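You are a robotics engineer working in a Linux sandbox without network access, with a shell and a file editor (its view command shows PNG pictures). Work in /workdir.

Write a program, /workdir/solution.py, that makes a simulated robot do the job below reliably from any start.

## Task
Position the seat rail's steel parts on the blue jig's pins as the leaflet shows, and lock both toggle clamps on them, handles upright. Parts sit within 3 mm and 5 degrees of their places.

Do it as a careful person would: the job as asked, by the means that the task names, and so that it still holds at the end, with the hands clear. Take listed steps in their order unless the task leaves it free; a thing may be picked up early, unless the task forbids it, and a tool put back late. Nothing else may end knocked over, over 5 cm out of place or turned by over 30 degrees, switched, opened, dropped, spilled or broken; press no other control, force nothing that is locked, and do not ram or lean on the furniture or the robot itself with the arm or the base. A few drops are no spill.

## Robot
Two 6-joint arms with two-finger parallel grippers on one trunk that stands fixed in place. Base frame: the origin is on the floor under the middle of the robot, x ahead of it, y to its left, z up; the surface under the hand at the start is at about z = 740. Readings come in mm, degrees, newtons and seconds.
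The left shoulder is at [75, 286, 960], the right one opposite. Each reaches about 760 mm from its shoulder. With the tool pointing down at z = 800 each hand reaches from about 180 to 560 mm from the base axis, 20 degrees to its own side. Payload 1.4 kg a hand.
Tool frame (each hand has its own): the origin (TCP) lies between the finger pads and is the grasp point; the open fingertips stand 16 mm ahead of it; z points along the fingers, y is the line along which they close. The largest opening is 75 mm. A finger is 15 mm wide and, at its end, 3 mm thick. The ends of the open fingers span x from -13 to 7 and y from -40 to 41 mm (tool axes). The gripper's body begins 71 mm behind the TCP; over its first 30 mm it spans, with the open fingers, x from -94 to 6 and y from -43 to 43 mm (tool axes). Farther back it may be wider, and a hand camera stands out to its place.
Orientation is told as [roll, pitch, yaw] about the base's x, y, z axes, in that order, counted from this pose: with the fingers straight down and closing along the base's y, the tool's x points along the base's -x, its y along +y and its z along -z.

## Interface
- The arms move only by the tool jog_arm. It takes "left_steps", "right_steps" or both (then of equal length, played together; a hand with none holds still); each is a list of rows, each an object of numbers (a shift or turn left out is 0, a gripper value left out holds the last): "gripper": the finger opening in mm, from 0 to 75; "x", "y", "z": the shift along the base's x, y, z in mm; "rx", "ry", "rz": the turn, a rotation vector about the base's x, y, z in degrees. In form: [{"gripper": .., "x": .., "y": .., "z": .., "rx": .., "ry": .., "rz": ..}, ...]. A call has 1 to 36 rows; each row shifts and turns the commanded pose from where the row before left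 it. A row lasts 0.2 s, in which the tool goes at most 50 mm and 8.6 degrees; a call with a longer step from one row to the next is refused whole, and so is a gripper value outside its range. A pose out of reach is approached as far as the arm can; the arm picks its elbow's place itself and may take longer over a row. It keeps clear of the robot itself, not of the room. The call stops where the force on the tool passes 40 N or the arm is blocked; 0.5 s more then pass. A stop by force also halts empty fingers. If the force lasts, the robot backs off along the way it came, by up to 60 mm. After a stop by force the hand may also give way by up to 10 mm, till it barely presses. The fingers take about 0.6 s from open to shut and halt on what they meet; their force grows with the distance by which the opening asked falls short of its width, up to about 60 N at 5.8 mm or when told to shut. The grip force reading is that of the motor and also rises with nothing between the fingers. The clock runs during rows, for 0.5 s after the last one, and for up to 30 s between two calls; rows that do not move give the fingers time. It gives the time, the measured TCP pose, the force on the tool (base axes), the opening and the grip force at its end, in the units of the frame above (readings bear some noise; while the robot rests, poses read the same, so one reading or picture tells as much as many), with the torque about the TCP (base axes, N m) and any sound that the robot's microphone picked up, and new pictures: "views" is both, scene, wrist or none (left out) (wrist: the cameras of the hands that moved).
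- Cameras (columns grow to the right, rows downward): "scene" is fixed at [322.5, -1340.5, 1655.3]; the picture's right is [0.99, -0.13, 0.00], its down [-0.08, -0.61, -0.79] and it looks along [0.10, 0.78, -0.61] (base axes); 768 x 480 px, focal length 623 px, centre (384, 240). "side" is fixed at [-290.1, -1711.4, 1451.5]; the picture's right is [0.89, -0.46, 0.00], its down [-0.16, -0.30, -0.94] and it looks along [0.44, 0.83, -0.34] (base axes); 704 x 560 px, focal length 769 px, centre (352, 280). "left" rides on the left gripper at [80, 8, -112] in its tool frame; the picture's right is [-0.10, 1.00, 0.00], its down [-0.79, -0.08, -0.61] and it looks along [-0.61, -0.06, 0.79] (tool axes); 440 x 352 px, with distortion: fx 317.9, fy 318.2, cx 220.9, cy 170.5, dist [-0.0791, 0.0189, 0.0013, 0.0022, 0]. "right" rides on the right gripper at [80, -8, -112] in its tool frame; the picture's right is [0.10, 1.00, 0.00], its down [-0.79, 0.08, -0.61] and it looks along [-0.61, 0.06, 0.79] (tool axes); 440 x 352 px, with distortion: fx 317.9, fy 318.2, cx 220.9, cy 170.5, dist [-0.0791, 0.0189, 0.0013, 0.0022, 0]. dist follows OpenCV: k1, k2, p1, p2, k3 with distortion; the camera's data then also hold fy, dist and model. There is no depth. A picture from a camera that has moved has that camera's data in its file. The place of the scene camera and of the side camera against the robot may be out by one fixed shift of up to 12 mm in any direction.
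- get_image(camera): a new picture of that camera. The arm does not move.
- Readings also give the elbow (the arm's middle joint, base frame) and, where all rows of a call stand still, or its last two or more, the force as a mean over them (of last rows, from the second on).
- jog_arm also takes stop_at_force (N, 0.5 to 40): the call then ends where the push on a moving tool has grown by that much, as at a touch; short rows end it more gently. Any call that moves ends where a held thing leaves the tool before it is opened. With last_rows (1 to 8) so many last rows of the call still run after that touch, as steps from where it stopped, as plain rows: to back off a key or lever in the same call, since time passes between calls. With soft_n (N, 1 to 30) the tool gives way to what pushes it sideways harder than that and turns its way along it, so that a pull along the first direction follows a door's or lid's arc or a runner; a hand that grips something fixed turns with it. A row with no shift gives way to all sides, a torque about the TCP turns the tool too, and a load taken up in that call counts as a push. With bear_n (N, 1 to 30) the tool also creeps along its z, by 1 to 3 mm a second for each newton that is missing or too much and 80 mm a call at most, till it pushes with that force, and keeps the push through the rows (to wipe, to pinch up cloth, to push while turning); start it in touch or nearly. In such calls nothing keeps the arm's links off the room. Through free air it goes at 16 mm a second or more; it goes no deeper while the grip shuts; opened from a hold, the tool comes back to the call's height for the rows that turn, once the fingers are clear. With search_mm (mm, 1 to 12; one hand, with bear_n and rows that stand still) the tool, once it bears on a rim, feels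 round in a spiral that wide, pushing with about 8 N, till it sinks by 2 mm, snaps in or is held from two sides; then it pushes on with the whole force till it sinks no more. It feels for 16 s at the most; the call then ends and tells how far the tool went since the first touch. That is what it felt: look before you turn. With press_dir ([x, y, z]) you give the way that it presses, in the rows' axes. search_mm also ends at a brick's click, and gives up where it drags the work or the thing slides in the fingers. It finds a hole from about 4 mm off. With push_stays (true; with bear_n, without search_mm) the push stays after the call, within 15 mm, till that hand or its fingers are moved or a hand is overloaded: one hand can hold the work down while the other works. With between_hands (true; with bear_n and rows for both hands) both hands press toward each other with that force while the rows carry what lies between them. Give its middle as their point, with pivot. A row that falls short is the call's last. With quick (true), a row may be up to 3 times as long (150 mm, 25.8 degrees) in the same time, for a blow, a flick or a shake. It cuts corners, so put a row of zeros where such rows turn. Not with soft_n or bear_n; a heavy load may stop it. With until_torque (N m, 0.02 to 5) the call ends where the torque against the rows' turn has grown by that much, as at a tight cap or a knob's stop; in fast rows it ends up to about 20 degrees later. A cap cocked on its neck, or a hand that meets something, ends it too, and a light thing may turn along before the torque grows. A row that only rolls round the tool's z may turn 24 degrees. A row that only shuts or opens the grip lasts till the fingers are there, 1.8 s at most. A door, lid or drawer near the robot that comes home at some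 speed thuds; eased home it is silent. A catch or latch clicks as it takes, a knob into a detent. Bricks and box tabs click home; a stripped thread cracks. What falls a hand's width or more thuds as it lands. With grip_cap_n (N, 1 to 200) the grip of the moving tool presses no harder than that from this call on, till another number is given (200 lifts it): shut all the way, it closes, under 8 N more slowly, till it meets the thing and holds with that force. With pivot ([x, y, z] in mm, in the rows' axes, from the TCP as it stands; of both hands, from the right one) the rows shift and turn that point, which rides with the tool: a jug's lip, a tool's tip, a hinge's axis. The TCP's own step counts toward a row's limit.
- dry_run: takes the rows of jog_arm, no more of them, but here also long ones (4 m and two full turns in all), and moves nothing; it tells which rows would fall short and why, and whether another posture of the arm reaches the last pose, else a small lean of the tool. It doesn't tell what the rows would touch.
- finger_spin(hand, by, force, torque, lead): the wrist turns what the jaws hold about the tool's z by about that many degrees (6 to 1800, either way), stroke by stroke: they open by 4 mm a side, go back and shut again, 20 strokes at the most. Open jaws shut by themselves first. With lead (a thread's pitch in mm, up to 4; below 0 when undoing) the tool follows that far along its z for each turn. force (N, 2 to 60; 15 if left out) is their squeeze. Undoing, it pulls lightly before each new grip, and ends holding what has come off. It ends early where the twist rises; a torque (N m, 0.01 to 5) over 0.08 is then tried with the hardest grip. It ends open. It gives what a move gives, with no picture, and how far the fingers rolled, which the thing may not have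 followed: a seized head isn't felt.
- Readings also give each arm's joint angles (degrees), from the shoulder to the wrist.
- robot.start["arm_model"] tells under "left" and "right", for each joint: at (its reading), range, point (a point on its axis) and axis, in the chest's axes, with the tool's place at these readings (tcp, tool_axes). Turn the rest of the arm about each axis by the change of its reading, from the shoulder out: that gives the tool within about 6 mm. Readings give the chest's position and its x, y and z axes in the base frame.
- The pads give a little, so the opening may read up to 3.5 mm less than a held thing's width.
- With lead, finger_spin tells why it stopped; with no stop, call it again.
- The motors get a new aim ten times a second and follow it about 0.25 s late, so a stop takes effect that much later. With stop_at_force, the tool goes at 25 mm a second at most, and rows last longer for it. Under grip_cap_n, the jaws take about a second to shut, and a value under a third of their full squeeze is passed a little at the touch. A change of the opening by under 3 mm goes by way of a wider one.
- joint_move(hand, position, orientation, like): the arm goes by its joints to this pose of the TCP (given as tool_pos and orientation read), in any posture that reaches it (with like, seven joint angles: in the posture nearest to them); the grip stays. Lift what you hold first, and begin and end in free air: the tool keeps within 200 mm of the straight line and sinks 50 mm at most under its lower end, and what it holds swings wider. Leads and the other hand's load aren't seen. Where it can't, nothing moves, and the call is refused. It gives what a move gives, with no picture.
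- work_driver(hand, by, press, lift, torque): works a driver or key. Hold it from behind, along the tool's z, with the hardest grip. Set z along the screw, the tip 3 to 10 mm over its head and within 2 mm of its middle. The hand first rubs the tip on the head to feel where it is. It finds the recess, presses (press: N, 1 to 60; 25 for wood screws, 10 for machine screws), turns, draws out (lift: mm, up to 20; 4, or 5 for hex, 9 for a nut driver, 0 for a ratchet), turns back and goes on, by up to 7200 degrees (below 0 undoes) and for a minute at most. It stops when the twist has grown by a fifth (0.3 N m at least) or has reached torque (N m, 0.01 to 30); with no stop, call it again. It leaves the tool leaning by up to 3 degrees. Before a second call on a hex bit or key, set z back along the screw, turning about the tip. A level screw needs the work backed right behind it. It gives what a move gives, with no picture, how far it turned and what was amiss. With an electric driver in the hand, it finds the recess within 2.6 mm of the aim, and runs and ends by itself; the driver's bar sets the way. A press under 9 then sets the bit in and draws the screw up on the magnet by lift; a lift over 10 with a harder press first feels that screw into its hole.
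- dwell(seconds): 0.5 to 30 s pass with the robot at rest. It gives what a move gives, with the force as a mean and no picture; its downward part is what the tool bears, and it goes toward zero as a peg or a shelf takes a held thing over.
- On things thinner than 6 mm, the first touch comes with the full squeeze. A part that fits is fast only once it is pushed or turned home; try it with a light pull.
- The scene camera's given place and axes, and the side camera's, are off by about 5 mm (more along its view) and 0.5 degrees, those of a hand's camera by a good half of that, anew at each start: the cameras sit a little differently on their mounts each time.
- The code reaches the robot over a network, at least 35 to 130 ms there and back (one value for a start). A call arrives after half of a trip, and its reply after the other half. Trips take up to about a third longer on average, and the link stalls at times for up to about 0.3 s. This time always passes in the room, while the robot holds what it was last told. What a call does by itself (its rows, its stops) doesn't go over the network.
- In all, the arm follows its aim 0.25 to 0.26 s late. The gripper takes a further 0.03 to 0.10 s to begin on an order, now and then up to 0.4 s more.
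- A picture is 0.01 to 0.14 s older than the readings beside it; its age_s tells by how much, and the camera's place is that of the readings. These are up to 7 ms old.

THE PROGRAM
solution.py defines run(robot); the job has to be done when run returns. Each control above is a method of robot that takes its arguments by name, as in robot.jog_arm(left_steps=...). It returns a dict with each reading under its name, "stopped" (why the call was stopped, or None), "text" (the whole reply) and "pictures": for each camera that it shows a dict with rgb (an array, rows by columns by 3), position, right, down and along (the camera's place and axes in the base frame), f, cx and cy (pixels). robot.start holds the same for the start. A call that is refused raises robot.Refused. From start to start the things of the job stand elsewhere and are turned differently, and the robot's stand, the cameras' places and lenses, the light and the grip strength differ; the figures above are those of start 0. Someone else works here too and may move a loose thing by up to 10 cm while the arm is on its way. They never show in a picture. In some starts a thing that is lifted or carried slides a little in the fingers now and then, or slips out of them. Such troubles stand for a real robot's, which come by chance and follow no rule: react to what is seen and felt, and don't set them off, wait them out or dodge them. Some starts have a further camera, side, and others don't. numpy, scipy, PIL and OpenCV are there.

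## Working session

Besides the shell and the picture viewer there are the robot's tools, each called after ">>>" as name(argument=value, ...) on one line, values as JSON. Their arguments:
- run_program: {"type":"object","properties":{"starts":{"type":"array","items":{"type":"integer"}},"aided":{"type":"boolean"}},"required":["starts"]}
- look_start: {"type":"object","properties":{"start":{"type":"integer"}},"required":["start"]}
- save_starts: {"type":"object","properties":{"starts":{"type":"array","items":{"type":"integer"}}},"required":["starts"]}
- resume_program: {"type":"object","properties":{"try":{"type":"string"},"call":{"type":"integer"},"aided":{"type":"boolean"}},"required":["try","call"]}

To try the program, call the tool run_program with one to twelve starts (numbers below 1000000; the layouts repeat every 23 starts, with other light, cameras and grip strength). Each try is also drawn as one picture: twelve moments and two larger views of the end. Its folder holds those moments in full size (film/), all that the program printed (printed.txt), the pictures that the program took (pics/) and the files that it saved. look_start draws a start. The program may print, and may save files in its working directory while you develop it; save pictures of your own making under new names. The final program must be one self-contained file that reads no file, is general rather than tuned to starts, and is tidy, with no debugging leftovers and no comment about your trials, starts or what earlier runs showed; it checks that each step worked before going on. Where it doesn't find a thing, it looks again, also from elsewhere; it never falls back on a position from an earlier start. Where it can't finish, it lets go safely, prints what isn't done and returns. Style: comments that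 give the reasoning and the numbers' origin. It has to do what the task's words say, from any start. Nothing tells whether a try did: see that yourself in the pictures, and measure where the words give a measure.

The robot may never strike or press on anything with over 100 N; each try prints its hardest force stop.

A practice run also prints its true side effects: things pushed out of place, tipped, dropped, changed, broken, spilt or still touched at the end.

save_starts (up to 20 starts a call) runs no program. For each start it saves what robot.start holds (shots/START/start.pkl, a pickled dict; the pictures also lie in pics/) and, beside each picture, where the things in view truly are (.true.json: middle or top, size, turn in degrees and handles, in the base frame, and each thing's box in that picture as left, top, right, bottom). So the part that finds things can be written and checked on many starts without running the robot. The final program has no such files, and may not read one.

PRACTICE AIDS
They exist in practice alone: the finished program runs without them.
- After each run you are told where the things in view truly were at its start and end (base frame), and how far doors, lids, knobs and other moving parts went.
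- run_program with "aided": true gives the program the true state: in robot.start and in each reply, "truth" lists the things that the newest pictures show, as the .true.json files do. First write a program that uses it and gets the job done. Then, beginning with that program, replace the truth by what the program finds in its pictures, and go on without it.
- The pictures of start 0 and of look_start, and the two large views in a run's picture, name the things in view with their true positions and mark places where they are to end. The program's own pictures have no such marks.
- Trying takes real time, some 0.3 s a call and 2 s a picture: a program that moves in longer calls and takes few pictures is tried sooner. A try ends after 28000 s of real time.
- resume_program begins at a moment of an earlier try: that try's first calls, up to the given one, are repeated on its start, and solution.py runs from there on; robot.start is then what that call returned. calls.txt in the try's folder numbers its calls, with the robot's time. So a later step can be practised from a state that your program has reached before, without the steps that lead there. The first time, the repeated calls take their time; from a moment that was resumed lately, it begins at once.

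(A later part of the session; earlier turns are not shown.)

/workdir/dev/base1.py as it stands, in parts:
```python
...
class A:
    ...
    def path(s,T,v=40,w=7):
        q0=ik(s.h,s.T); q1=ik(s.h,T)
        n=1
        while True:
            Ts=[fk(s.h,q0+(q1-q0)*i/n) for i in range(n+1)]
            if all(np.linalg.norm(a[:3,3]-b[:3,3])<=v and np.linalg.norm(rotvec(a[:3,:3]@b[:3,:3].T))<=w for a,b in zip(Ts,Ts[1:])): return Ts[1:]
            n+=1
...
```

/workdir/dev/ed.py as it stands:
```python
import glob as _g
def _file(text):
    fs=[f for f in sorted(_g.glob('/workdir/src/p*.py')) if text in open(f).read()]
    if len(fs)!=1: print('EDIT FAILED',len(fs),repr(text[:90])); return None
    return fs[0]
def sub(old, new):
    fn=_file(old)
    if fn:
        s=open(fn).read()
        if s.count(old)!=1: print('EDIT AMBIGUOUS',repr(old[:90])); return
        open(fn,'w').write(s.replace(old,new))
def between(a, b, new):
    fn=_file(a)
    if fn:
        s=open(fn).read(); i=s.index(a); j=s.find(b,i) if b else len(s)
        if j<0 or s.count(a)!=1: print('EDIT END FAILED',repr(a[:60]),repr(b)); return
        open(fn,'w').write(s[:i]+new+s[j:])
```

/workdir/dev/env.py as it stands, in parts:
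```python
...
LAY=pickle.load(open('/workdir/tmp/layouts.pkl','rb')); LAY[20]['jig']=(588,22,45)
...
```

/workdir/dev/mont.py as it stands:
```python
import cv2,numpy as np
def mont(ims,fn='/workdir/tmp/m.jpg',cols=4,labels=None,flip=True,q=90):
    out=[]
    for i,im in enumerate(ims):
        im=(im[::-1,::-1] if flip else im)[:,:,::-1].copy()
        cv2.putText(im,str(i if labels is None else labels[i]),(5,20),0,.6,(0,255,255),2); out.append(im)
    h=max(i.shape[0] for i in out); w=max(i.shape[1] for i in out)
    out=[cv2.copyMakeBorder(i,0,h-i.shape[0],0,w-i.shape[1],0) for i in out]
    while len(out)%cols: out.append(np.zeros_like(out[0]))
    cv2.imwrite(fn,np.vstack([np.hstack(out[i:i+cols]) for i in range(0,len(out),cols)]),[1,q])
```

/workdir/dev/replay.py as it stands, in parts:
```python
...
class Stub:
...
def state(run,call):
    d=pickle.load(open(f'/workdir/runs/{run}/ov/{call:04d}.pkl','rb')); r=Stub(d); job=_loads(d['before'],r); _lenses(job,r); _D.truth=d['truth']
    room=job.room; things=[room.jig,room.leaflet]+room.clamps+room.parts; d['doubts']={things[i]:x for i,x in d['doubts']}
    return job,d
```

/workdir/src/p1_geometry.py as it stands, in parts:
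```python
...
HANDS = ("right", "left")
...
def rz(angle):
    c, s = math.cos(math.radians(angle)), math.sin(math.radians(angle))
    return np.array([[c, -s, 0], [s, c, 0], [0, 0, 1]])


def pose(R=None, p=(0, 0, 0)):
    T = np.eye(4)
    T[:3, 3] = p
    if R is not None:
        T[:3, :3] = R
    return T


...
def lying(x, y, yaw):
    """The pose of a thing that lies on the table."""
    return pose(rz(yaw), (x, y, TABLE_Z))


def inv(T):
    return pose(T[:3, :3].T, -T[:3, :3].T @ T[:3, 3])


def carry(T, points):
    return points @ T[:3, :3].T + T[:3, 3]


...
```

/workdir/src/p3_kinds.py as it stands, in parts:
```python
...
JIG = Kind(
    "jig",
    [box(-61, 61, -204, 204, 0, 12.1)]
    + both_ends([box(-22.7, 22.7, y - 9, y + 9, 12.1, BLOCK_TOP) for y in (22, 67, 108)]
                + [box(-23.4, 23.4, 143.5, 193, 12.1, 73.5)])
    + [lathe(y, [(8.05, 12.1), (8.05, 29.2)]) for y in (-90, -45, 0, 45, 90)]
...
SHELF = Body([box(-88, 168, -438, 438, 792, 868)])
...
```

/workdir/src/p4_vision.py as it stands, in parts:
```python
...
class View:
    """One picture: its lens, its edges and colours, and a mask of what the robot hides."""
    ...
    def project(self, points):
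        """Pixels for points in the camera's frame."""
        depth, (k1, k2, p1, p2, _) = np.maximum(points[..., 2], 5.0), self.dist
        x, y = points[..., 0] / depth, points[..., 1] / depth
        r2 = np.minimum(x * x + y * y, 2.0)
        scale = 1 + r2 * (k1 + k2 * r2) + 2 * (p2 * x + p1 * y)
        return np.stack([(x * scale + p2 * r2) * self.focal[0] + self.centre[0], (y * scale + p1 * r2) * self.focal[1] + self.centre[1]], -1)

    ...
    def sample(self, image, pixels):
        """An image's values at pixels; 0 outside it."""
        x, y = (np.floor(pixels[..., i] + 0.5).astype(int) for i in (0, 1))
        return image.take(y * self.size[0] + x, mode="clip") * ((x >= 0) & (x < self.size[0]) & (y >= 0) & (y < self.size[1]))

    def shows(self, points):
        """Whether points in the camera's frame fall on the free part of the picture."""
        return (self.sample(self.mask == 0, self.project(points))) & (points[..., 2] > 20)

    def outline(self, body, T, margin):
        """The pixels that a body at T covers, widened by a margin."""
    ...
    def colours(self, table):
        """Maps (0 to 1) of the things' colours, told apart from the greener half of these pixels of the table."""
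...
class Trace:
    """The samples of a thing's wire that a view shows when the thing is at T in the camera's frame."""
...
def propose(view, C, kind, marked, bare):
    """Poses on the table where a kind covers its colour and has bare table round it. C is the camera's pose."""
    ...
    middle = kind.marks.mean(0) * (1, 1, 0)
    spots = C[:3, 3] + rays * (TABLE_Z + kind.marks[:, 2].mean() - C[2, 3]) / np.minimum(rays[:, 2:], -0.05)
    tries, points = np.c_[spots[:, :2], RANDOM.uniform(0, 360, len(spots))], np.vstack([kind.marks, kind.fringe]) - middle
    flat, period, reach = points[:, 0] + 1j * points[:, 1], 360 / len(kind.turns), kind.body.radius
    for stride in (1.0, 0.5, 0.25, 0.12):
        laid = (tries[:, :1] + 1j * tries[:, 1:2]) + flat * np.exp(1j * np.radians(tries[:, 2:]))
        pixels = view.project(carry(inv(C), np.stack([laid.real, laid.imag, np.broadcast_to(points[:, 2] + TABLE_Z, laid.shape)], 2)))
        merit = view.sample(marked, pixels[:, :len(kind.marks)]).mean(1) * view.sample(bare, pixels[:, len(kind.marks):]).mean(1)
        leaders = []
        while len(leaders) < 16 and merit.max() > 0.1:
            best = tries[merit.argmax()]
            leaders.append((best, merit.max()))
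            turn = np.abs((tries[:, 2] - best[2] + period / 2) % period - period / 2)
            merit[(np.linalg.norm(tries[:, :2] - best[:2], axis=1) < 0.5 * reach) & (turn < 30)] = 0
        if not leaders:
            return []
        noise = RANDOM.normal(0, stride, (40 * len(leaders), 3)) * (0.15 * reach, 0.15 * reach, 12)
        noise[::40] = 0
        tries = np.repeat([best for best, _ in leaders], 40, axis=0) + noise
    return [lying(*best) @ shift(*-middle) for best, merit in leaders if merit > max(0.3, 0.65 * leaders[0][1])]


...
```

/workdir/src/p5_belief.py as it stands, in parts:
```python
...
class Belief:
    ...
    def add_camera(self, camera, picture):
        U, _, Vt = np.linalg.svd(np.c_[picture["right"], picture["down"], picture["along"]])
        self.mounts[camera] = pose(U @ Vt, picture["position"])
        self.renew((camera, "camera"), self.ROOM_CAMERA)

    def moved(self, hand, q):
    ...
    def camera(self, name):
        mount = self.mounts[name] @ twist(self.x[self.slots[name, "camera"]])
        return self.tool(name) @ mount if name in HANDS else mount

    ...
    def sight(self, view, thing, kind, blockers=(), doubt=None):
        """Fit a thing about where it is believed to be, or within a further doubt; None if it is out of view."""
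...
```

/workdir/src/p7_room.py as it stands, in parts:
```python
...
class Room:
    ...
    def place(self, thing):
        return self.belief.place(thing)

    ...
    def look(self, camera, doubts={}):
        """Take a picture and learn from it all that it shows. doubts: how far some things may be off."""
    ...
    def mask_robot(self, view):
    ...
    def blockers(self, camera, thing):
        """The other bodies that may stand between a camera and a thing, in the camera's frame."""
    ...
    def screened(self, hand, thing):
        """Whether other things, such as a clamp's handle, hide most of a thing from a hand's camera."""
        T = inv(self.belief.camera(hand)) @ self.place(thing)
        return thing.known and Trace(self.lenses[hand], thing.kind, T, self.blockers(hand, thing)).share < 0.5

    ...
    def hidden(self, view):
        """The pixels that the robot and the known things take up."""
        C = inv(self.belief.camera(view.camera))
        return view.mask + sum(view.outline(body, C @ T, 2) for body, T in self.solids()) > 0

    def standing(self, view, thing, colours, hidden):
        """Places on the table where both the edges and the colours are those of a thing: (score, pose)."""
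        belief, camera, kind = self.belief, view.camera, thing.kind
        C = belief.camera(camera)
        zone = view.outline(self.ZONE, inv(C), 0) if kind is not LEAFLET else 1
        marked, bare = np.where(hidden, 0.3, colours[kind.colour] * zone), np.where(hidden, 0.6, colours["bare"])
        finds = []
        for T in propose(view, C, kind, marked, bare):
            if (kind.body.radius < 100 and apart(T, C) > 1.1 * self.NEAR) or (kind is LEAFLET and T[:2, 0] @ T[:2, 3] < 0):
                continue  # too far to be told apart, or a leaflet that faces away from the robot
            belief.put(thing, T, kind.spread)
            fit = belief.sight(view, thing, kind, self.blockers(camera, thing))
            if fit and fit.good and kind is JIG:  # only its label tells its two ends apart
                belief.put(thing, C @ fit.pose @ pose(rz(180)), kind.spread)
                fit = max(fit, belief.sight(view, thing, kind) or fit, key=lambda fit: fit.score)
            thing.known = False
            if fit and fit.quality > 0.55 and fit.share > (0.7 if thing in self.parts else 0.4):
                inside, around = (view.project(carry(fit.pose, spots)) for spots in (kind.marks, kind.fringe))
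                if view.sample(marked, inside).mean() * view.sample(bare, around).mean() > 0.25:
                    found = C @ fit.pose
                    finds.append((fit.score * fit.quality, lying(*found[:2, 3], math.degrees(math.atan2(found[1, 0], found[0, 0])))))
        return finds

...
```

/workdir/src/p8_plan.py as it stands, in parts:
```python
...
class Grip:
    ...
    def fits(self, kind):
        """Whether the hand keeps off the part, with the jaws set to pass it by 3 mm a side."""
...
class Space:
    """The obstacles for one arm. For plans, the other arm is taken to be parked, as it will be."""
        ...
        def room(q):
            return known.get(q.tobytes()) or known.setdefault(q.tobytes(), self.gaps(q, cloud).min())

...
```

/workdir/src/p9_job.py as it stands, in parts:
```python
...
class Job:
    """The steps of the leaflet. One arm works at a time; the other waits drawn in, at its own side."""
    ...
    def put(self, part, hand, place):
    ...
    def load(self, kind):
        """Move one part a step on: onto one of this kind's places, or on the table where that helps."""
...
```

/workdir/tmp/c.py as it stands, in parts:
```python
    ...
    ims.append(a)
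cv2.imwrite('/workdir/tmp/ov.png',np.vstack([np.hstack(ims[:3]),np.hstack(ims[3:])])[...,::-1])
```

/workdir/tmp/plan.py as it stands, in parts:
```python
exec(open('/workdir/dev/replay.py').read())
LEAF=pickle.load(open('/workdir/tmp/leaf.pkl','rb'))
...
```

```bash
cd /workdir; cat > tmp/j2.py <<'E'
exec(open('/workdir/dev/env.py').read())
LEAF=pickle.load(open('/workdir/tmp/leaf.pkl','rb'))
class R:
    def __init__(s,d): s.start=d
    def get_image(s,camera): return {'pictures':{camera:s.start['pictures'][camera]}}
n=0;t=time.time()
for s in map(int,sys.argv[2:]):
    d=pickle.load(open(f'/workdir/shots/{s}/start.pkl','rb'))
    for seed in range(int(sys.argv[1])):
        j=Job(R(d)); room=j.room; out=[]; room.parts=[]
        for c in j.cameras:
            room.look(c); out.append((c,)+tuple(th.fit and (round(float(th.fit.quality),2),round(float(th.fit.share),1)) for th in (room.jig,room.leaflet)))
        J=lying(*LAY[s%23]['jig']); n+=1
        e=room.jig.known and (inv(J)@room.place(room.jig)); el=room.leaflet.known and (inv(LEAF[s%23])@room.place(room.leaflet))
        bad=e is False or np.abs(e[:2,3]).max()>25 or abs(e[0,0])<.99 or el is False or np.abs(el[:2,3]).max()>30 or el[0,0]<.98
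        if bad or min(o[1][0] for o in out if o[1])<.68: print('BAD' if bad else 'low',s,seed,e is not False and (e[:2,3],e[0,0].round(2)),el is not False and (el[:2,3],el[0,0].round(2)),out,flush=True)
print(n,time.time()-t)
E
export OMP_NUM_THREADS=1; (timeout 250 python3 tmp/j2.py 2 $(seq 0 2 39) > tmp/o1.txt 2>&1 &  timeout 250 python3 tmp/j2.py 2 $(seq 1 2 39) > tmp/o2.txt 2>&1; wait); cat tmp/o1.txt tmp/o2.txt | cut -c1-220
```

```text
BAD 8 0 False (array([-4.31, -6.03]), np.float64(1.0)) [('scene', None, (0.95, 0.9)), ('side', None, (0.93, 1.0))]
BAD 8 1 False (array([-4.3 , -6.03]), np.float64(1.0)) [('scene', None, (0.95, 0.9)), ('side', None, (0.93, 1.0))]
40 96.23257827758789
BAD 7 0 (array([-2.69, -6.13]), np.float64(1.0)) False [('scene', (0.79, 0.5), None), ('side', (0.78, 0.9), None)]
BAD 31 0 False (array([-5.74, -7.2 ]), np.float64(1.0)) [('scene', None, (0.88, 1.0)), ('side', None, (0.84, 0.9))]
BAD 31 1 False (array([-2.88, -7.25]), np.float64(1.0)) [('scene', None, (0.88, 1.0)), ('side', None, (0.87, 0.9))]
40 91.13716435432434
```

>>> save_starts(starts=[40,42,44,45,46,47,48,49,50,51,52,53,54,55,56,57,58,59,60,61])

```text
shots/40: start.pkl, pics/000_scene.true.json, pics/000_right.true.json, pics/000_left.true.json, pics/000_side.true.json
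shots/42: start.pkl, pics/000_scene.true.json, pics/000_right.true.json, pics/000_left.true.json, pics/000_side.true.json
shots/44: start.pkl, pics/000_scene.true.json, pics/000_right.true.json, pics/000_left.true.json, pics/000_side.true.json
shots/45: start.pkl, pics/000_scene.true.json, pics/000_right.true.json, pics/000_left.true.json, pics/000_side.true.json
shots/46: start.pkl, pics/000_scene.true.json, pics/000_right.true.json, pics/000_left.true.json, pics/000_side.true.json
shots/47: start.pkl, pics/000_scene.true.json, pics/000_right.true.json, pics/000_left.true.json, pics/000_side.true.json
shots/48: start.pkl, pics/000_scene.true.json, pics/000_right.true.json, pics/000_left.true.json, pics/000_side.true.json
shots/49: start.pkl, pics/000_scene.true.json, pics/000_right.true.json, pics/000_left.true.json, pics/000_side.true.json
shots/50: start.pkl, pics/000_scene.true.json, pics/000_right.true.json, pics/000_left.true.json, pics/000_side.true.json
shots/51: start.pkl, pics/000_scene.true.json, pics/000_right.true.json, pics/000_left.true.json, pics/000_side.true.json
shots/52: start.pkl, pics/000_scene.true.json, pics/000_right.true.json, pics/000_left.true.json, pics/000_side.true.json
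shots/53: start.pkl, pics/000_scene.true.json, pics/000_right.true.json, pics/000_left.true.json, pics/000_side.true.json
shots/54: start.pkl, pics/000_scene.true.json, pics/000_right.true.json, pics/000_left.true.json, pics/000_side.true.json
shots/55: start.pkl, pics/000_scene.true.json, pics/000_right.true.json, pics/000_left.true.json, pics/000_side.true.json
shots/56: start.pkl, pics/000_scene.true.json, pics/000_right.true.json, pics/000_left.true.json, pics/000_side.true.json
shots/57: start.pkl, pics/000_scene.true.json, pics/000_right.true.json, pics/000_left.true.json, pics/000_side.true.json
shots/58: start.pkl, pics/000_scene.true.json, pics/000_right.true.json, pics/000_left.true.json, pics/000_side.true.json
shots/59: start.pkl, pics/000_scene.true.json, pics/000_right.true.json, pics/000_left.true.json, pics/000_side.true.json
shots/60: start.pkl, pics/000_scene.true.json, pics/000_right.true.json, pics/000_left.true.json, pics/000_side.true.json
shots/61: start.pkl, pics/000_scene.true.json, pics/000_right.true.json, pics/000_left.true.json, pics/000_side.true.json
```

```bash
cd /workdir; cat dev/replay.py; grep -n "def colours" -A28 src/p4_vision.py; sed -n 64,72p src/p3_kinds.py; ls runs/*/ov/0003.pkl | wc -l; ls runs/044_start100/pics | head -4; ls -d runs/*/pics | wc -l; df -h . | tail -1
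```

```text
# load the Job as it was before a picture:  job,d = state('011_start3',106)
exec(open('/workdir/dev/env.py').read())
RESUME=None
_h=open('/workdir/dev/hooks.py').read()
exec(_h[:_h.index('_look = Room.look')]); exec(_h[_h.index('def _lenses'):_h.index('def run(robot)')])
class Stub:
    def __init__(s,d): s.d=d
    def get_image(s,camera): return {'pictures':{camera:s.d['picture']}}
def state(run,call):
    d=pickle.load(open(f'/workdir/runs/{run}/ov/{call:04d}.pkl','rb')); r=Stub(d); job=_loads(d['before'],r); _lenses(job,r); _D.truth=d['truth']
    room=job.room; things=[room.jig,room.leaflet]+room.clamps+room.parts; d['doubts']={things[i]:x for i,x in d['doubts']}
    return job,d
59:    def colours(self, table):
60-        """Maps (0 to 1) of the things' colours, told apart from the greener half of these pixels of the table."""
61-        tones = self.tones[tuple(np.rint(table).astype(int).clip(0, self.size - 1).T[::-1])]
62-        light, green, red = cv2.split(self.tones - np.median(tones[tones[:, 1] >= np.median(tones[:, 1])], axis=0))
63-        # Each threshold lies between the values measured on the table and on the thing.
64-        grey, yellow, dark = ((v / width).clip(0, 1) for v, width in ((-green - 0.12, 0.06), (red - 0.35, 0.15), (-light - 0.2, 0.2)))
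65-        return {"steel": grey * (1 - yellow), "dark": np.maximum(grey, 0.6 * dark) * (1 - yellow), "yellow": yellow,
66-                "blue": grey * ((-red - 0.07) / 0.05).clip(0, 1), "white": grey * ((light - 0.3) / 0.1).clip(0, 1),
67-                "bare": (1 - grey) * (1 - yellow)}
68-
69-    def edge_support(self, pixels, normals, blur):
70-        """How much of an edge across each normal lies near each pixel, less what is usual around it."""
71-        if blur not in self.edge_maps:
72-            gx, gy = (cv2.Sobel(self.tones, cv2.CV_32F, *order) / 8 for order in ((1, 0), (0, 1)))
73-            xx, xy, yy = (sum(cv2.split(product)) for product in (gx * gx, gx * gy, gy * gy))
74-            steep = [np.sqrt(np.abs(math.cos(a) ** 2 * xx + math.sin(2 * a) * xy + math.sin(a) ** 2 * yy))
75-                     for a in np.arange(12) * np.pi / 12]
76-            maps = []
77-            for k in range(12):
78-                edge = np.maximum(steep[k] - 1.5 * steep[k - 6] - 0.005, 0) * (self.mask == 0)
79-                edge = cv2.GaussianBlur(edge / (edge + 0.04), (0, 0), blur)
80-                maps.append(np.pad((edge - 0.7 * cv2.blur(edge, (21, 21))) * (self.mask == 0), 1))
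81-            self.edge_maps[blur] = np.array(maps)
82-        k = np.rint(np.arctan2(normals[..., 1], normals[..., 0]) * 12 / np.pi).astype(int) % 12
83-        x, y = (np.clip(pixels[..., i] + 1.5, 0, self.size[i] + 1).astype(int) for i in (0, 1))
84-        return self.edge_maps[blur][k, y, x]
85-
86-    def nearest_edges(self, pixels, normals, reach):
87-        """The distance along each normal to the best edge within reach, and its clearness (0 to 1)."""
    [(np.array([[x, y, 12.3] for x, y in ((-58.4, -65.4), (-58.4, 65.4), (-44, 65.4), (-44, -65.4), (-58.4, -65.4))]),
      np.array([0, 0, 1.0]))]  # the label
    + [rim((x, y, 13.2), 6.8) for x in (-47.7, 47.7) for y in (-191.2, 191.2)],  # the bolts
    colour="blue", step=4.0, marks=[(x, y, 12) for x in (-54, -36, 36, 54) for y in range(-196, 197, 28)])

CHANNEL = Kind(
    "channel", hat(-120, 120, (26.45, 0), (28.9, CHANNEL_DEPTH), 42.1),
    [rim((0, y, SHEET / 2), r) for y, r in ((-90, 4.9), (-45, 6.75), (0, 6.75), (45, 6.75), (90, 4.9))],
    symmetry=180, holes=[(0, -90, 0), (0, 90, 0)], step=3.0,
105
000_left.json
000_left.png
000_right.json
000_right.png
56
/dev/vda        252G  8.9G   73G  11% /
```

```bash
cd /workdir; cat > tmp/j3.py <<'E'
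exec(open('/workdir/dev/replay.py').read())
ims=[]
def show(job,pic,s,cam):
    room=job.room; b=room.belief; b.add_camera(cam,pic); view=View(cam,pic); room.mask_robot(view); C=b.camera(cam)
    cells=carry(inv(C),room.CELLS); col=view.colours(view.project(cells[view.shows(cells)])); hid=room.hidden(view); J=lying(*LAY[s%23]['jig'])
    zone=view.outline(room.ZONE,inv(C),0); marked,bare=np.where(hid,.3,col['blue']*zone),np.where(hid,.6,col['bare'])
    P=propose(view,C,JIG,marked,bare); m=lambda T:[view.sample(a,view.project(carry(inv(C)@T,p))).mean().round(2) for a,p in((marked,JIG.marks),(bare,JIG.fringe))]
    b.put(room.jig,J,JIG.spread); f=b.sight(view,room.jig,JIG); room.jig.known=False
    print(s,cam,'true',m(C@f.pose),round(f.quality,2),round(f.share,2),[((inv(J)@T)[:2,3].round(),m(T)) for T in P])
    u=view.project(carry(inv(C)@J,np.zeros((1,3))))[0].astype(int).clip(150,view.size-150); cr=lambda a:a[u[1]-150:u[1]+150,u[0]-150:u[0]+150]
    ims.append(np.vstack([cr(view.rgb),cr(np.dstack([col['steel'],bare*.5,marked])*255).astype(np.uint8)]))
for c in (3,4):
    job,_=state('048_start8',3); _,d=state('048_start8',c); show(job,d['picture'],8,d['camera'])
class R:
    def __init__(s,d): s.start=d
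for s in (31,54):
  for cam in ('scene','side'):
    d=pickle.load(open(f'/workdir/shots/{s}/start.pkl','rb')); show(Job(R(d)),d['pictures'][cam],s,cam)
cv2.imwrite('/workdir/tmp/ov.png',np.hstack(ims)[...,::-1])
E
OMP_NUM_THREADS=1 python3 tmp/j3.py | sed 's/np.float..//g; s/array//g'
```

```text
8 scene true [(0.54), (0.69)] 0.84 0.45 [(([ 116., -727.]), [(0.71), (0.6)]), (([-20., -66.]), [(0.52), (0.8)]), (([  65., -718.]), [(0.67), (0.61)]), (([ -11., -775.]), [(0.62), (0.61)]), (([ -14., -769.]), [(0.57), (0.62)]), (([ -45., -729.]), [(0.77), (0.45)]), (([ 103., -698.]), [(0.52), (0.64)]), (([ -63., -706.]), [(0.62), (0.53)]), (([-213., -733.]), [(0.63), (0.5)]), (([-199., -759.]), [(0.56), (0.56)]), (([ -80., -700.]), [(0.53), (0.59)]), (([ 217., -708.]), [(0.65), (0.47)]), (([  57., -664.]), [(0.47), (0.65)]), (([-188., -779.]), [(0.46), (0.66)])]
8 side true [(0.63), (0.76)] 0.8 1.0 [(([ 164., -721.]), [(1.0), (0.52)]), (([ 166., -710.]), [(0.92), (0.56)]), (([ 277., -749.]), [(0.79), (0.6)]), (([ 279., -732.]), [(0.71), (0.66)]), (([  90., -730.]), [(0.74), (0.62)]), (([  81., -762.]), [(0.79), (0.57)]), (([  47., -729.]), [(0.8), (0.52)]), (([  48., -734.]), [(0.81), (0.5)]), (([ 346., -784.]), [(0.59), (0.64)]), (([ -32., -833.]), [(0.63), (0.58)]), (([ 145., -712.]), [(0.73), (0.46)])]
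31 scene true [(0.61), (0.85)] 0.8 1.0 [(([ -32., -709.]), [(1.0), (0.36)]), (([ 145., -674.]), [(0.72), (0.48)]), (([  46., -687.]), [(0.76), (0.45)]), (([ 114., -666.]), [(0.66), (0.52)]), (([ -79., -695.]), [(0.72), (0.47)]), (([ 123., -686.]), [(0.75), (0.45)]), (([ -73., -726.]), [(0.83), (0.4)]), (([ 157., -706.]), [(0.82), (0.4)]), (([  38., -703.]), [(0.77), (0.42)]), (([ -47., -694.]), [(0.71), (0.45)]), (([ 169., -675.]), [(0.61), (0.5)]), (([ 105., -684.]), [(0.63), (0.48)])]
31 side true [(0.5), (0.58)] 0.8 1.0 [(([  41., -733.]), [(0.85), (0.6)]), (([  23., -753.]), [(0.86), (0.57)]), (([  49., -741.]), [(0.79), (0.58)]), (([ -61., -780.]), [(0.77), (0.59)]), (([  53., -763.]), [(0.82), (0.54)]), (([ -66., -760.]), [(0.72), (0.62)]), (([ -77., -730.]), [(0.79), (0.53)]), (([-103., -775.]), [(0.65), (0.65)]), (([-101., -740.]), [(0.76), (0.54)]), (([ 141., -804.]), [(0.7), (0.57)]), (([ -99., -742.]), [(0.68), (0.58)]), (([  80., -734.]), [(0.71), (0.55)]), (([  68., -708.]), [(0.66), (0.55)]), (([ 128., -711.]), [(0.67), (0.54)]), (([ 170., -758.]), [(0.55), (0.62)])]
54 scene true [(0.77), (0.76)] 0.74 1.0 [(([-2.,  5.]), [(0.76), (0.78)]), (([-3.,  2.]), [(0.78), (0.76)]), (([  -4., -119.]), [(0.54), (0.75)])]
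54 side true [(0.52), (0.55)] 0.79 1.0 [(([ 216., -703.]), [(0.66), (0.62)]), (([ 206., -715.]), [(0.65), (0.63)]), (([  82., -723.]), [(0.63), (0.65)]), (([  87., -722.]), [(0.62), (0.66)]), (([  91., -810.]), [(0.66), (0.61)]), (([ 177., -770.]), [(0.68), (0.59)]), (([ 180., -774.]), [(0.66), (0.6)]), (([  93., -796.]), [(0.64), (0.62)]), (([  95., -714.]), [(0.69), (0.56)]), (([ 118., -757.]), [(0.72), (0.5)]), (([  72., -713.]), [(0.63), (0.56)]), (([  98., -685.]), [(0.6), (0.56)]), (([ 150., -713.]), [(0.57), (0.59)]), (([ 196., -699.]), [(0.6), (0.53)]), (([ 135., -670.]), [(0.52), (0.6)])]
```

View /workdir/tmp/ov.png

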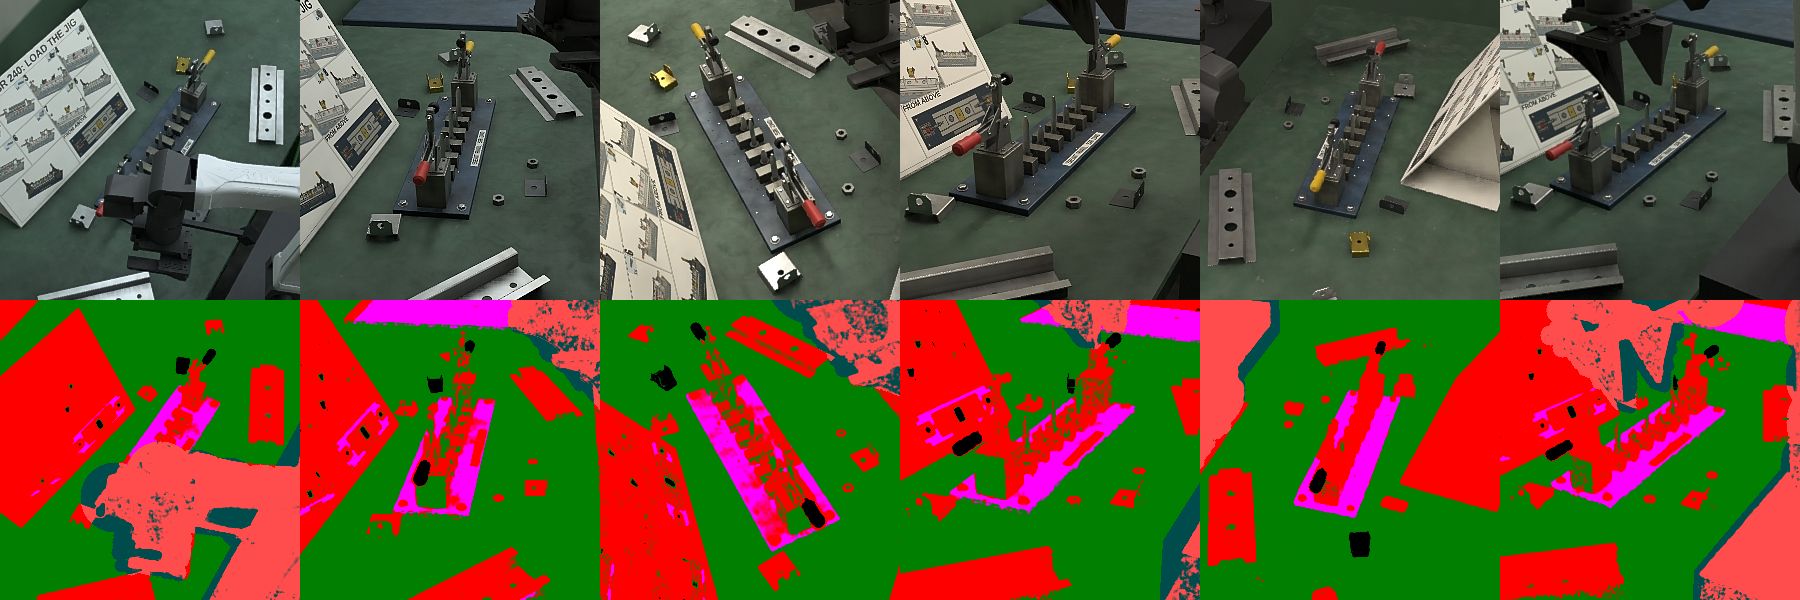

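```bash
cd /workdir; cat > tmp/e28.py <<'E'
import sys; sys.path.insert(0,'/workdir/dev')
from ed import *
between('''        leaders = []
        while len(leaders) < 16 and merit.max() > 0.1:''','''        if not leaders:''','''        leaders, rank = [], merit.copy()
        while len(leaders) < 16 and rank.max() > 0.1:
            best = tries[rank.argmax()]
            leaders.append((best, merit[rank.argmax()]))
            away, turn = np.linalg.norm(tries[:, :2] - best[:2], axis=1), np.abs((tries[:, 2] - best[2] + period / 2) % period - period / 2)
            rank[(away < 0.5 * reach) & (turn < 30)] = 0
            rank[away < 2 * reach] *= 0.9  # so that one large patch of the colour doesn't take all the places
''')
sub("if merit > max(0.3, 0.65 * leaders[0][1])]","if merit > (0.22 if kind is JIG else max(0.3, 0.65 * leaders[0][1]))]")
between('''            if fit and fit.good and kind is JIG:''','''                inside, around =''','''            if fit and fit.good and kind is JIG:  # only its label tells its two ends apart, and its pins repeat every 45 mm
                for other in [C @ fit.pose @ pose(rz(turn), (0, y, 0)) for turn in (0, 180) for y in range(-90, 91, 45)]:
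                    belief.put(thing, other, kind.spread)
                    fit = max(fit, belief.sight(view, thing, kind) or fit, key=lambda fit: fit.quality * (fit.share > 0.3))
            thing.known = False
            # The jig has edges along 70 % of its wire or more, but even shifted by a pin or two along nearly 60 %.
            if fit and fit.quality > (0.66 if kind is JIG else 0.55) and fit.share > (0.7 if thing in self.parts else 0.4):
''')
sub("view.sample(bare, around).mean() > 0.25:","view.sample(bare, around).mean() > (0.2 if kind is JIG else 0.25):")
E
python3 tmp/e28.py
cat > tmp/j2.py <<'E'
exec(open('/workdir/dev/replay.py').read())
class R:
    def __init__(s,d): s.start=d
    def get_image(s,camera): return {'pictures':{camera:s.start['pictures'][camera]}}
n=0;t=time.time(); qs=[]
def cases(a):
    if '_' in a:
        for c in (3,4):
            try: _,d=state(a,c)
            except Exception: continue
            if d['camera'] not in HANDS:
                s=int(a.split('start')[1]); j=Job(R(pickle.load(open('/workdir/shots/0/start.pkl','rb')))); j.room.robot=Stub(d)
                for h in HANDS: j.arms[h].q=Space.PARKED; j.belief.moved(h,Space.PARKED)
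                yield s,j.room,d['camera']
    else:
        d=pickle.load(open(f'/workdir/shots/{a}/start.pkl','rb'))
        for c in d['pictures']:
            if c not in HANDS: yield int(a),Job(R(d)).room,c
for a in sys.argv[1:]:
    for s,room,c in cases(a):
        room.parts=[]; room.look(c); out=tuple(th.fit and (round(float(th.fit.quality),2),round(float(th.fit.share),1)) for th in (room.jig,room.leaflet))
        J=lying(*LAY[s%23]['jig']); n+=1
        e=room.jig.known and (inv(J)@room.place(room.jig)); el=room.leaflet.known and (inv(LEAF[s%23])@room.place(room.leaflet))
        bad=(e is not False and (np.abs(e[:2,3]).max()>25 or e[0,0]<.99)) or (el is not False and (np.abs(el[:2,3]).max()>30 or el[0,0]<.98))
        if out[0]: qs.append(out[0][0])
        if bad or e is False or el is False: print('BAD' if bad else 'miss',a,c,*((e is not False and (e[:2,3],e[0,0].round(2)),el is not False and (el[:2,3],el[0,0].round(2))) if bad else ()),out,flush=True)
print(n,time.time()-t,sorted(qs)[:10])
E
export OMP_NUM_THREADS=1; (timeout 280 python3 tmp/j2.py 8 31 54 7 30 53 $(ls runs | grep -E '^(048|042)') > tmp/o1.txt 2>&1 &  timeout 280 python3 tmp/j2.py 045_start8 $(ls runs | grep -E '^(037|043)') > tmp/o2.txt 2>&1; wait); cat tmp/o1.txt tmp/o2.txt | sed 's/np.float..//g; s/array//g' | cut -c1-220
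```

```text
Traceback (most recent call last):
  File "/workdir/tmp/j2.py", line 23, in <module>
    e=room.jig.known and (inv(J)@room.place(room.jig)); el=room.leaflet.known and (inv(LEAF[s%23])@room.place(room.leaflet))
                                                                                       ^^^^
NameError: name 'LEAF' is not defined
Traceback (most recent call last):
  File "/workdir/tmp/j2.py", line 23, in <module>
    e=room.jig.known and (inv(J)@room.place(room.jig)); el=room.leaflet.known and (inv(LEAF[s%23])@room.place(room.leaflet))
                                                                                       ^^^^
NameError: name 'LEAF' is not defined
```

```bash
cd /workdir; sed -i "1a LEAF=pickle.load(open('/workdir/tmp/leaf.pkl','rb'))" tmp/j2.py
export OMP_NUM_THREADS=1; (timeout 280 python3 tmp/j2.py 8 31 54 7 30 53 $(ls runs | grep -E '^(048|042)') > tmp/o1.txt 2>&1 &  timeout 280 python3 tmp/j2.py 045_start8 $(ls runs | grep -E '^(037|043)') > tmp/o2.txt 2>&1; wait); cat tmp/o1.txt tmp/o2.txt | sed 's/np.float..//g; s/array//g' | cut -c1-220
```

```text
miss 8 scene (None, (0.95, 0.9))
miss 8 side ((0.82, 1.0), None)
BAD 7 side (([ 1.9, -2.6]), (-1.0)) False ((0.76, 0.9), None)
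miss 30 side ((0.82, 1.0), None)
miss 53 side (None, None)
miss 042_start0 scene ((0.82, 1.0), None)
miss 042_start0 side ((0.8, 1.0), None)
miss 042_start10 side (None, None)
miss 042_start12 side ((0.8, 1.0), None)
miss 042_start2 side (None, None)
miss 042_start4 scene (None, (0.92, 0.9))
miss 042_start4 side ((0.8, 0.5), None)
miss 042_start6 side (None, None)
miss 048_start13 side ((0.79, 1.0), None)
miss 048_start16 side (None, (0.84, 0.8))
miss 048_start22 side (None, (0.77, 0.8))
miss 037_start46 side ((0.8, 1.0), None)
BAD 037_start47 side (([21.1, -6.2]), (-1.0)) False ((0.78, 1.0), None)
miss 037_start50 side ((0.82, 1.0), None)
miss 037_start51 scene (None, (0.94, 1.0))
miss 037_start51 side ((0.83, 1.0), None)
miss 037_start52 scene ((0.79, 1.0), None)
miss 037_start53 side (None, None)
miss 037_start57 side ((0.81, 1.0), None)
miss 037_start58 side (None, None)
BAD 037_start59 side (([12.8,  8.8]), (-1.0)) False ((0.75, 1.0), None)
miss 037_start94 side (None, None)
miss 043_start23 side ((0.75, 0.9), None)
miss 043_start29 scene ((0.81, 1.0), None)
miss 043_start29 side ((0.81, 1.0), None)
miss 043_start30 side ((0.83, 1.0), None)
miss 043_start32 side ((0.83, 0.5), None)
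BAD 043_start34 side False (([-174.6,  -69.3]), (1.0)) (None, (0.57, 0.8))
miss 043_start35 scene (None, None)
miss 043_start35 side ((0.78, 1.0), None)
miss 043_start36 scene ((0.77, 0.9), None)
miss 043_start36 side (None, None)
```

```bash
cd /workdir; for r in 043_start35 037_start51 042_start4; do grep -m2 -E 'look (scene|side)' runs/$r/dev.txt | cut -c1-70; done; grep -n "^BELT" -A12 src/p3_kinds.py | grep -o "symmetry=[0-9]*"; python3 -c "
import pickle; L=pickle.load(open('tmp/layouts.pkl','rb')); print([round(L[k]['jig'][2]) for k in range(23)])"
cat > tmp/e29.py <<'E'
import sys; sys.path.insert(0,'/workdir/dev')
from ed import *
between('''            if fit and fit.good and kind is JIG:''','''                inside, around =''','''            if fit and fit.good and kind is JIG:  # its ends are alike, its label faces the worker, and its pins repeat every 45 mm
                found = C @ fit.pose
                for y in range(-90, 91, 45):
                    belief.put(thing, found @ pose(rz(180 * (found[:2, 0] @ found[:2, 3] < 0)), (0, y, 0)), kind.spread)
                    fits.append(belief.sight(view, thing, kind))
                fit = max(filter(None, fits), key=lambda fit: fit.quality * (fit.share > 0.3), default=None)
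            thing.known = False
            # The jig and the leaflet have edges along 70 % of their wire or more, but even shifted along nearly 60 %.
            if fit and fit.quality > least_quality and fit.share > least_share:
''')
sub("                found = C @ fit.pose\n                for y","                found, fits = C @ fit.pose, []\n                for y")
sub('''            # The jig and the leaflet have edges along 70 % of their wire or more, but even shifted along nearly 60 %.
''','')
sub('''        finds = []
        for T in propose(''','''        # The jig and the leaflet have edges along 70 % of their wire or more, but even when shifted along nearly 60 %.
        least_quality, least_share = (0.55, 0.7) if thing in self.parts else (0.66, 0.4)
        finds = []
        for T in propose(''')
sub('''        """Whether other things, such as a clamp's handle, hide most of a thing from a hand's camera."""
        T = inv(self.belief.camera(hand)) @ self.place(thing)
        return thing.known and Trace(self.lenses[hand], thing.kind, T, self.blockers(hand, thing)).share < 0.5''',
'''        """Whether other things, such as a clamp's handle or the robot's shelf, hide most of a thing from a hand's camera."""
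        C = inv(self.belief.camera(hand))
        return thing.known and Trace(self.lenses[hand], thing.kind, C @ self.place(thing), self.blockers(hand, thing) + [(SHELF, C)]).share < 0.5''')
E
python3 tmp/e29.py; grep -n "^SHELF" -B2 -A2 src/*.py; sed -n 1,200p src/p2_shapes.py | grep -n "def rests" -A16; sed -n 32,55p src/p3_kinds.py; sed -n 69,115p src/p3_kinds.py
```

```text
[   3      8s]   look scene: chann q0.85 sh0.9 s0 e[-6.8 -5.3 -0.1] -0
[   4      8s]   look side: jig q0.79 sh1.0 s8; chann q0.76 sh1.0 s4 e
[   3     16s]   look scene: chann q0.92 sh1.0 s6 e[16.4 -2.8 -0.1] 0d
[   4     16s]   look side: chann q0.86 sh1.0 s2 e[14.  -2.8 -0.1] 0d 
[   3      7s]   look scene: panel q0.79 sh1.0 s6 e[ 9.6 -7.1 -0.2] 0d
[   4      7s]   look side: jig q0.80 sh0.4 s1; chann q0.78 sh1.0 s2 e
symmetry=180
[0, 0, 0, 0, 0, 0, 0, 0, 0, 0, 0, 0, 0, 0, 0, 0, 0, 0, 0, 0, 0, 0, 0]
src/p3_kinds.py-144-
src/p3_kinds.py-145-# The robot's own shelf under its shoulders, and 8 mm round it: the robot refuses to come within 6 mm.
src/p3_kinds.py:146:SHELF = Body([box(-88, 168, -438, 438, 792, 868)])
src/p3_kinds.py-147-
src/p3_kinds.py-148-# The gripper in the tool frame. A finger is a wedge: (z, back, front, thickness) from the tip up.
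83:    def rests(self, centre):
84-        """The turns in which it can lie still, with its centre of mass over a face of its hull."""
85-        planes = ConvexHull(np.vstack(self.solids)).equations
86-        normals, offsets = np.hsplit(planes[np.unique(planes.round(2), axis=0, return_index=True)[1]], [3])
87-        feet = centre - (normals @ centre[:, None] + offsets) * normals
88-        return np.array([ry(math.degrees(math.atan2(math.hypot(x, y), -z))) @ rz(-math.degrees(math.atan2(y, x)))
89-                         for x, y, z in normals[(normals @ feet.T + offsets).max(0) < 0.01]])
90-
91-    def skin(self, step):
92-        """Points on the surface, about one step apart."""
93-        points = list(self.solids)
94-        for V, hull in zip(self.solids, self.hulls):
95-            for corners in V[hull.simplices]:
96-                n = int(np.linalg.norm(corners - np.roll(corners, 1, 0), axis=1).max() / step * 2) + 1
97-                weights = [(i, j, n - i - j) for i in range(n + 1) for j in range(n + 1 - i)]
98-                points.append(np.array(weights) @ corners / n)
99-        points = np.vstack(points)

class Pinch(NamedTuple):
    """Where the fingertips can hold a part."""

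    spot: tuple  # between the fingertips, at the height of their lower corners
    axis: float  # the turn of the closing axis from y
    width: float  # below 0, the jaws spread to hold
    skew: float  # the jaws may come this much askew and lean by half that; closing, they square the part to themselves
    cost: float = 0.0  # how much worse it is than the part's best pinch
    pitches: tuple = tuple(range(-30, 51, 10))  # of the hand, about the closing axis; none if it is only for a tumbled part
    in_holes: bool = False
    sloping: bool = False  # on faces that wedge the part out of the jaws, so that only friction holds it
    anyhow: bool = False  # on no faces in particular, so that there is no telling how the part will sit


def through(x, y, z, radius):
    """A hole in an upright sheet whose middle is at y."""
    return [rim((x, y, z), radius, (0, s, 0)) for s in (-1, 1)]


# All sizes below were measured by fitting these wire models to close pictures.
BLOCK_TOP, LONG_TIP, SHORT_TIP = 34.0, 90.0, 58.0
CHANNEL_DEPTH, PANEL_DEPTH, SKIRT = 24.2, 13.8, 11.2  # from underside to underside

CHANNEL = Kind(
    "channel", hat(-120, 120, (26.45, 0), (28.9, CHANNEL_DEPTH), 42.1),
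    [rim((0, y, SHEET / 2), r) for y, r in ((-90, 4.9), (-45, 6.75), (0, 6.75), (45, 6.75), (90, 4.9))],
    symmetry=180, holes=[(0, -90, 0), (0, 90, 0)], step=3.0,
    # Too wide for the jaws: they spread against the inner walls instead.
    pinches=[Pinch((0, y, 9), 90, -43, 8) for y in (0, 22)] + [Pinch((0, 0, 7), 90, 55, 8, 4, (), sloping=True)])

PANEL = Kind(
    "panel", hat(-120, 120, (22.8, PANEL_DEPTH), (25.0, 0), 41.5),
    [rim((0, y, PANEL_DEPTH + SHEET / 2), r) for y, r in ((-90, 4.4), (-45, 11.3), (0, 5.4), (45, 11.3), (90, 4.4))],
    symmetry=180, holes=[(0, y, PANEL_DEPTH) for y in (-90, 90)], step=3.0,
    # Its only upright faces within the jaws' span are the rims of its two big holes. The tapering
    # fingers fit in there with both corners of their tips just under the sheet, best at 12 degrees.
    pinches=[Pinch((0, 0, 12 - 0.19 * pitch), 0, 71, 0, abs(pitch - 12) / 10, (pitch,), in_holes=True) for pitch in (0, 6, 12, 17)]
    + [Pinch((0, 0, 4.5), 90, 48, 8, 4, sloping=True), Pinch((0, 0, -4), 90, -37, 8, 4, ())])

BULKHEAD = Kind(
    "bulkhead",
    [box(-24.3, 24.3, -15.9, 18.8, 0, SHEET), ear(18.8, 20.4, 24.3, 0, 22.4, 5.9)],
    [rim((0, 0, SHEET / 2), 5.4)] + through(0, 19.6, 12.8, 4.9),
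    colour="dark", holes=[(0, 0, 0)],
    pinches=[Pinch((x, 19.6, 8), 0, SHEET, 45) for x in (-4, 0, 4)]
    + [Pinch((0, 18, 3.5), 90, 48.6, 5, 2), Pinch((0, 4, -4), 90, 48.6, 5, 2, ())])

NUT = Kind(
    "nut", [lathe(0, [(10.9, 0), (10.9, 9.6)], sides=6)], [rim((0, 0, 9.6), 4.85)],
    symmetry=60, holes=[(0, 0, 0)], pinches=[Pinch((0, 0, 2.5), 0, 19, 25)], step=1.5)

SEAT = Kind(
    "seat bracket", hat(-20, 29.5, (23.6, SKIRT), (26.1, 0)) + [ear(-21.6, -20, 16.7, 10.6, 39.2, 5.9)],
    [rim((0, 0, SKIRT + SHEET / 2), 4.6)] + through(0, -20.8, 29, 5.2),
    holes=[(0, 0, SKIRT)],
    pinches=[Pinch((0, -20.8, 19), 0, SHEET, 45), Pinch((0, -20.8, 17), 90, 33.4, 5, 2), Pinch((0, 2, 3), 90, 51, 15, 4, sloping=True)])

BELT = Kind(
    "belt bracket", hat(-14.9, 14.9, (23.5, SKIRT), (25.8, 0)) + both_ends([ear(14.9, 16.5, 12.5, 10.6, 34.8, 5.8)]),
    [rim((0, 0, SKIRT + SHEET / 2), 3.7)] + through(0, -15.7, 24.8, 4.4) + through(0, 15.7, 24.8, 4.4),
    colour="yellow", symmetry=180, holes=[(0, 0, SKIRT)],
    pinches=[Pinch((0, 0, 15), 0, 33, 20), Pinch((0, 15.7, 22), 0, SHEET, 45, 1), Pinch((0, 15.7, 16), 90, 25, 5, 2),
             Pinch((0, 0, 3), 90, 50, 15, 4, sloping=True)])


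def on_board(spots):
    """Points of the leaflet from (across, up its face); it leans back by 29.6 degrees from its foot line."""
    return np.array([(0.494 * up, across, 0.869 * up) for across, up in spots])
```

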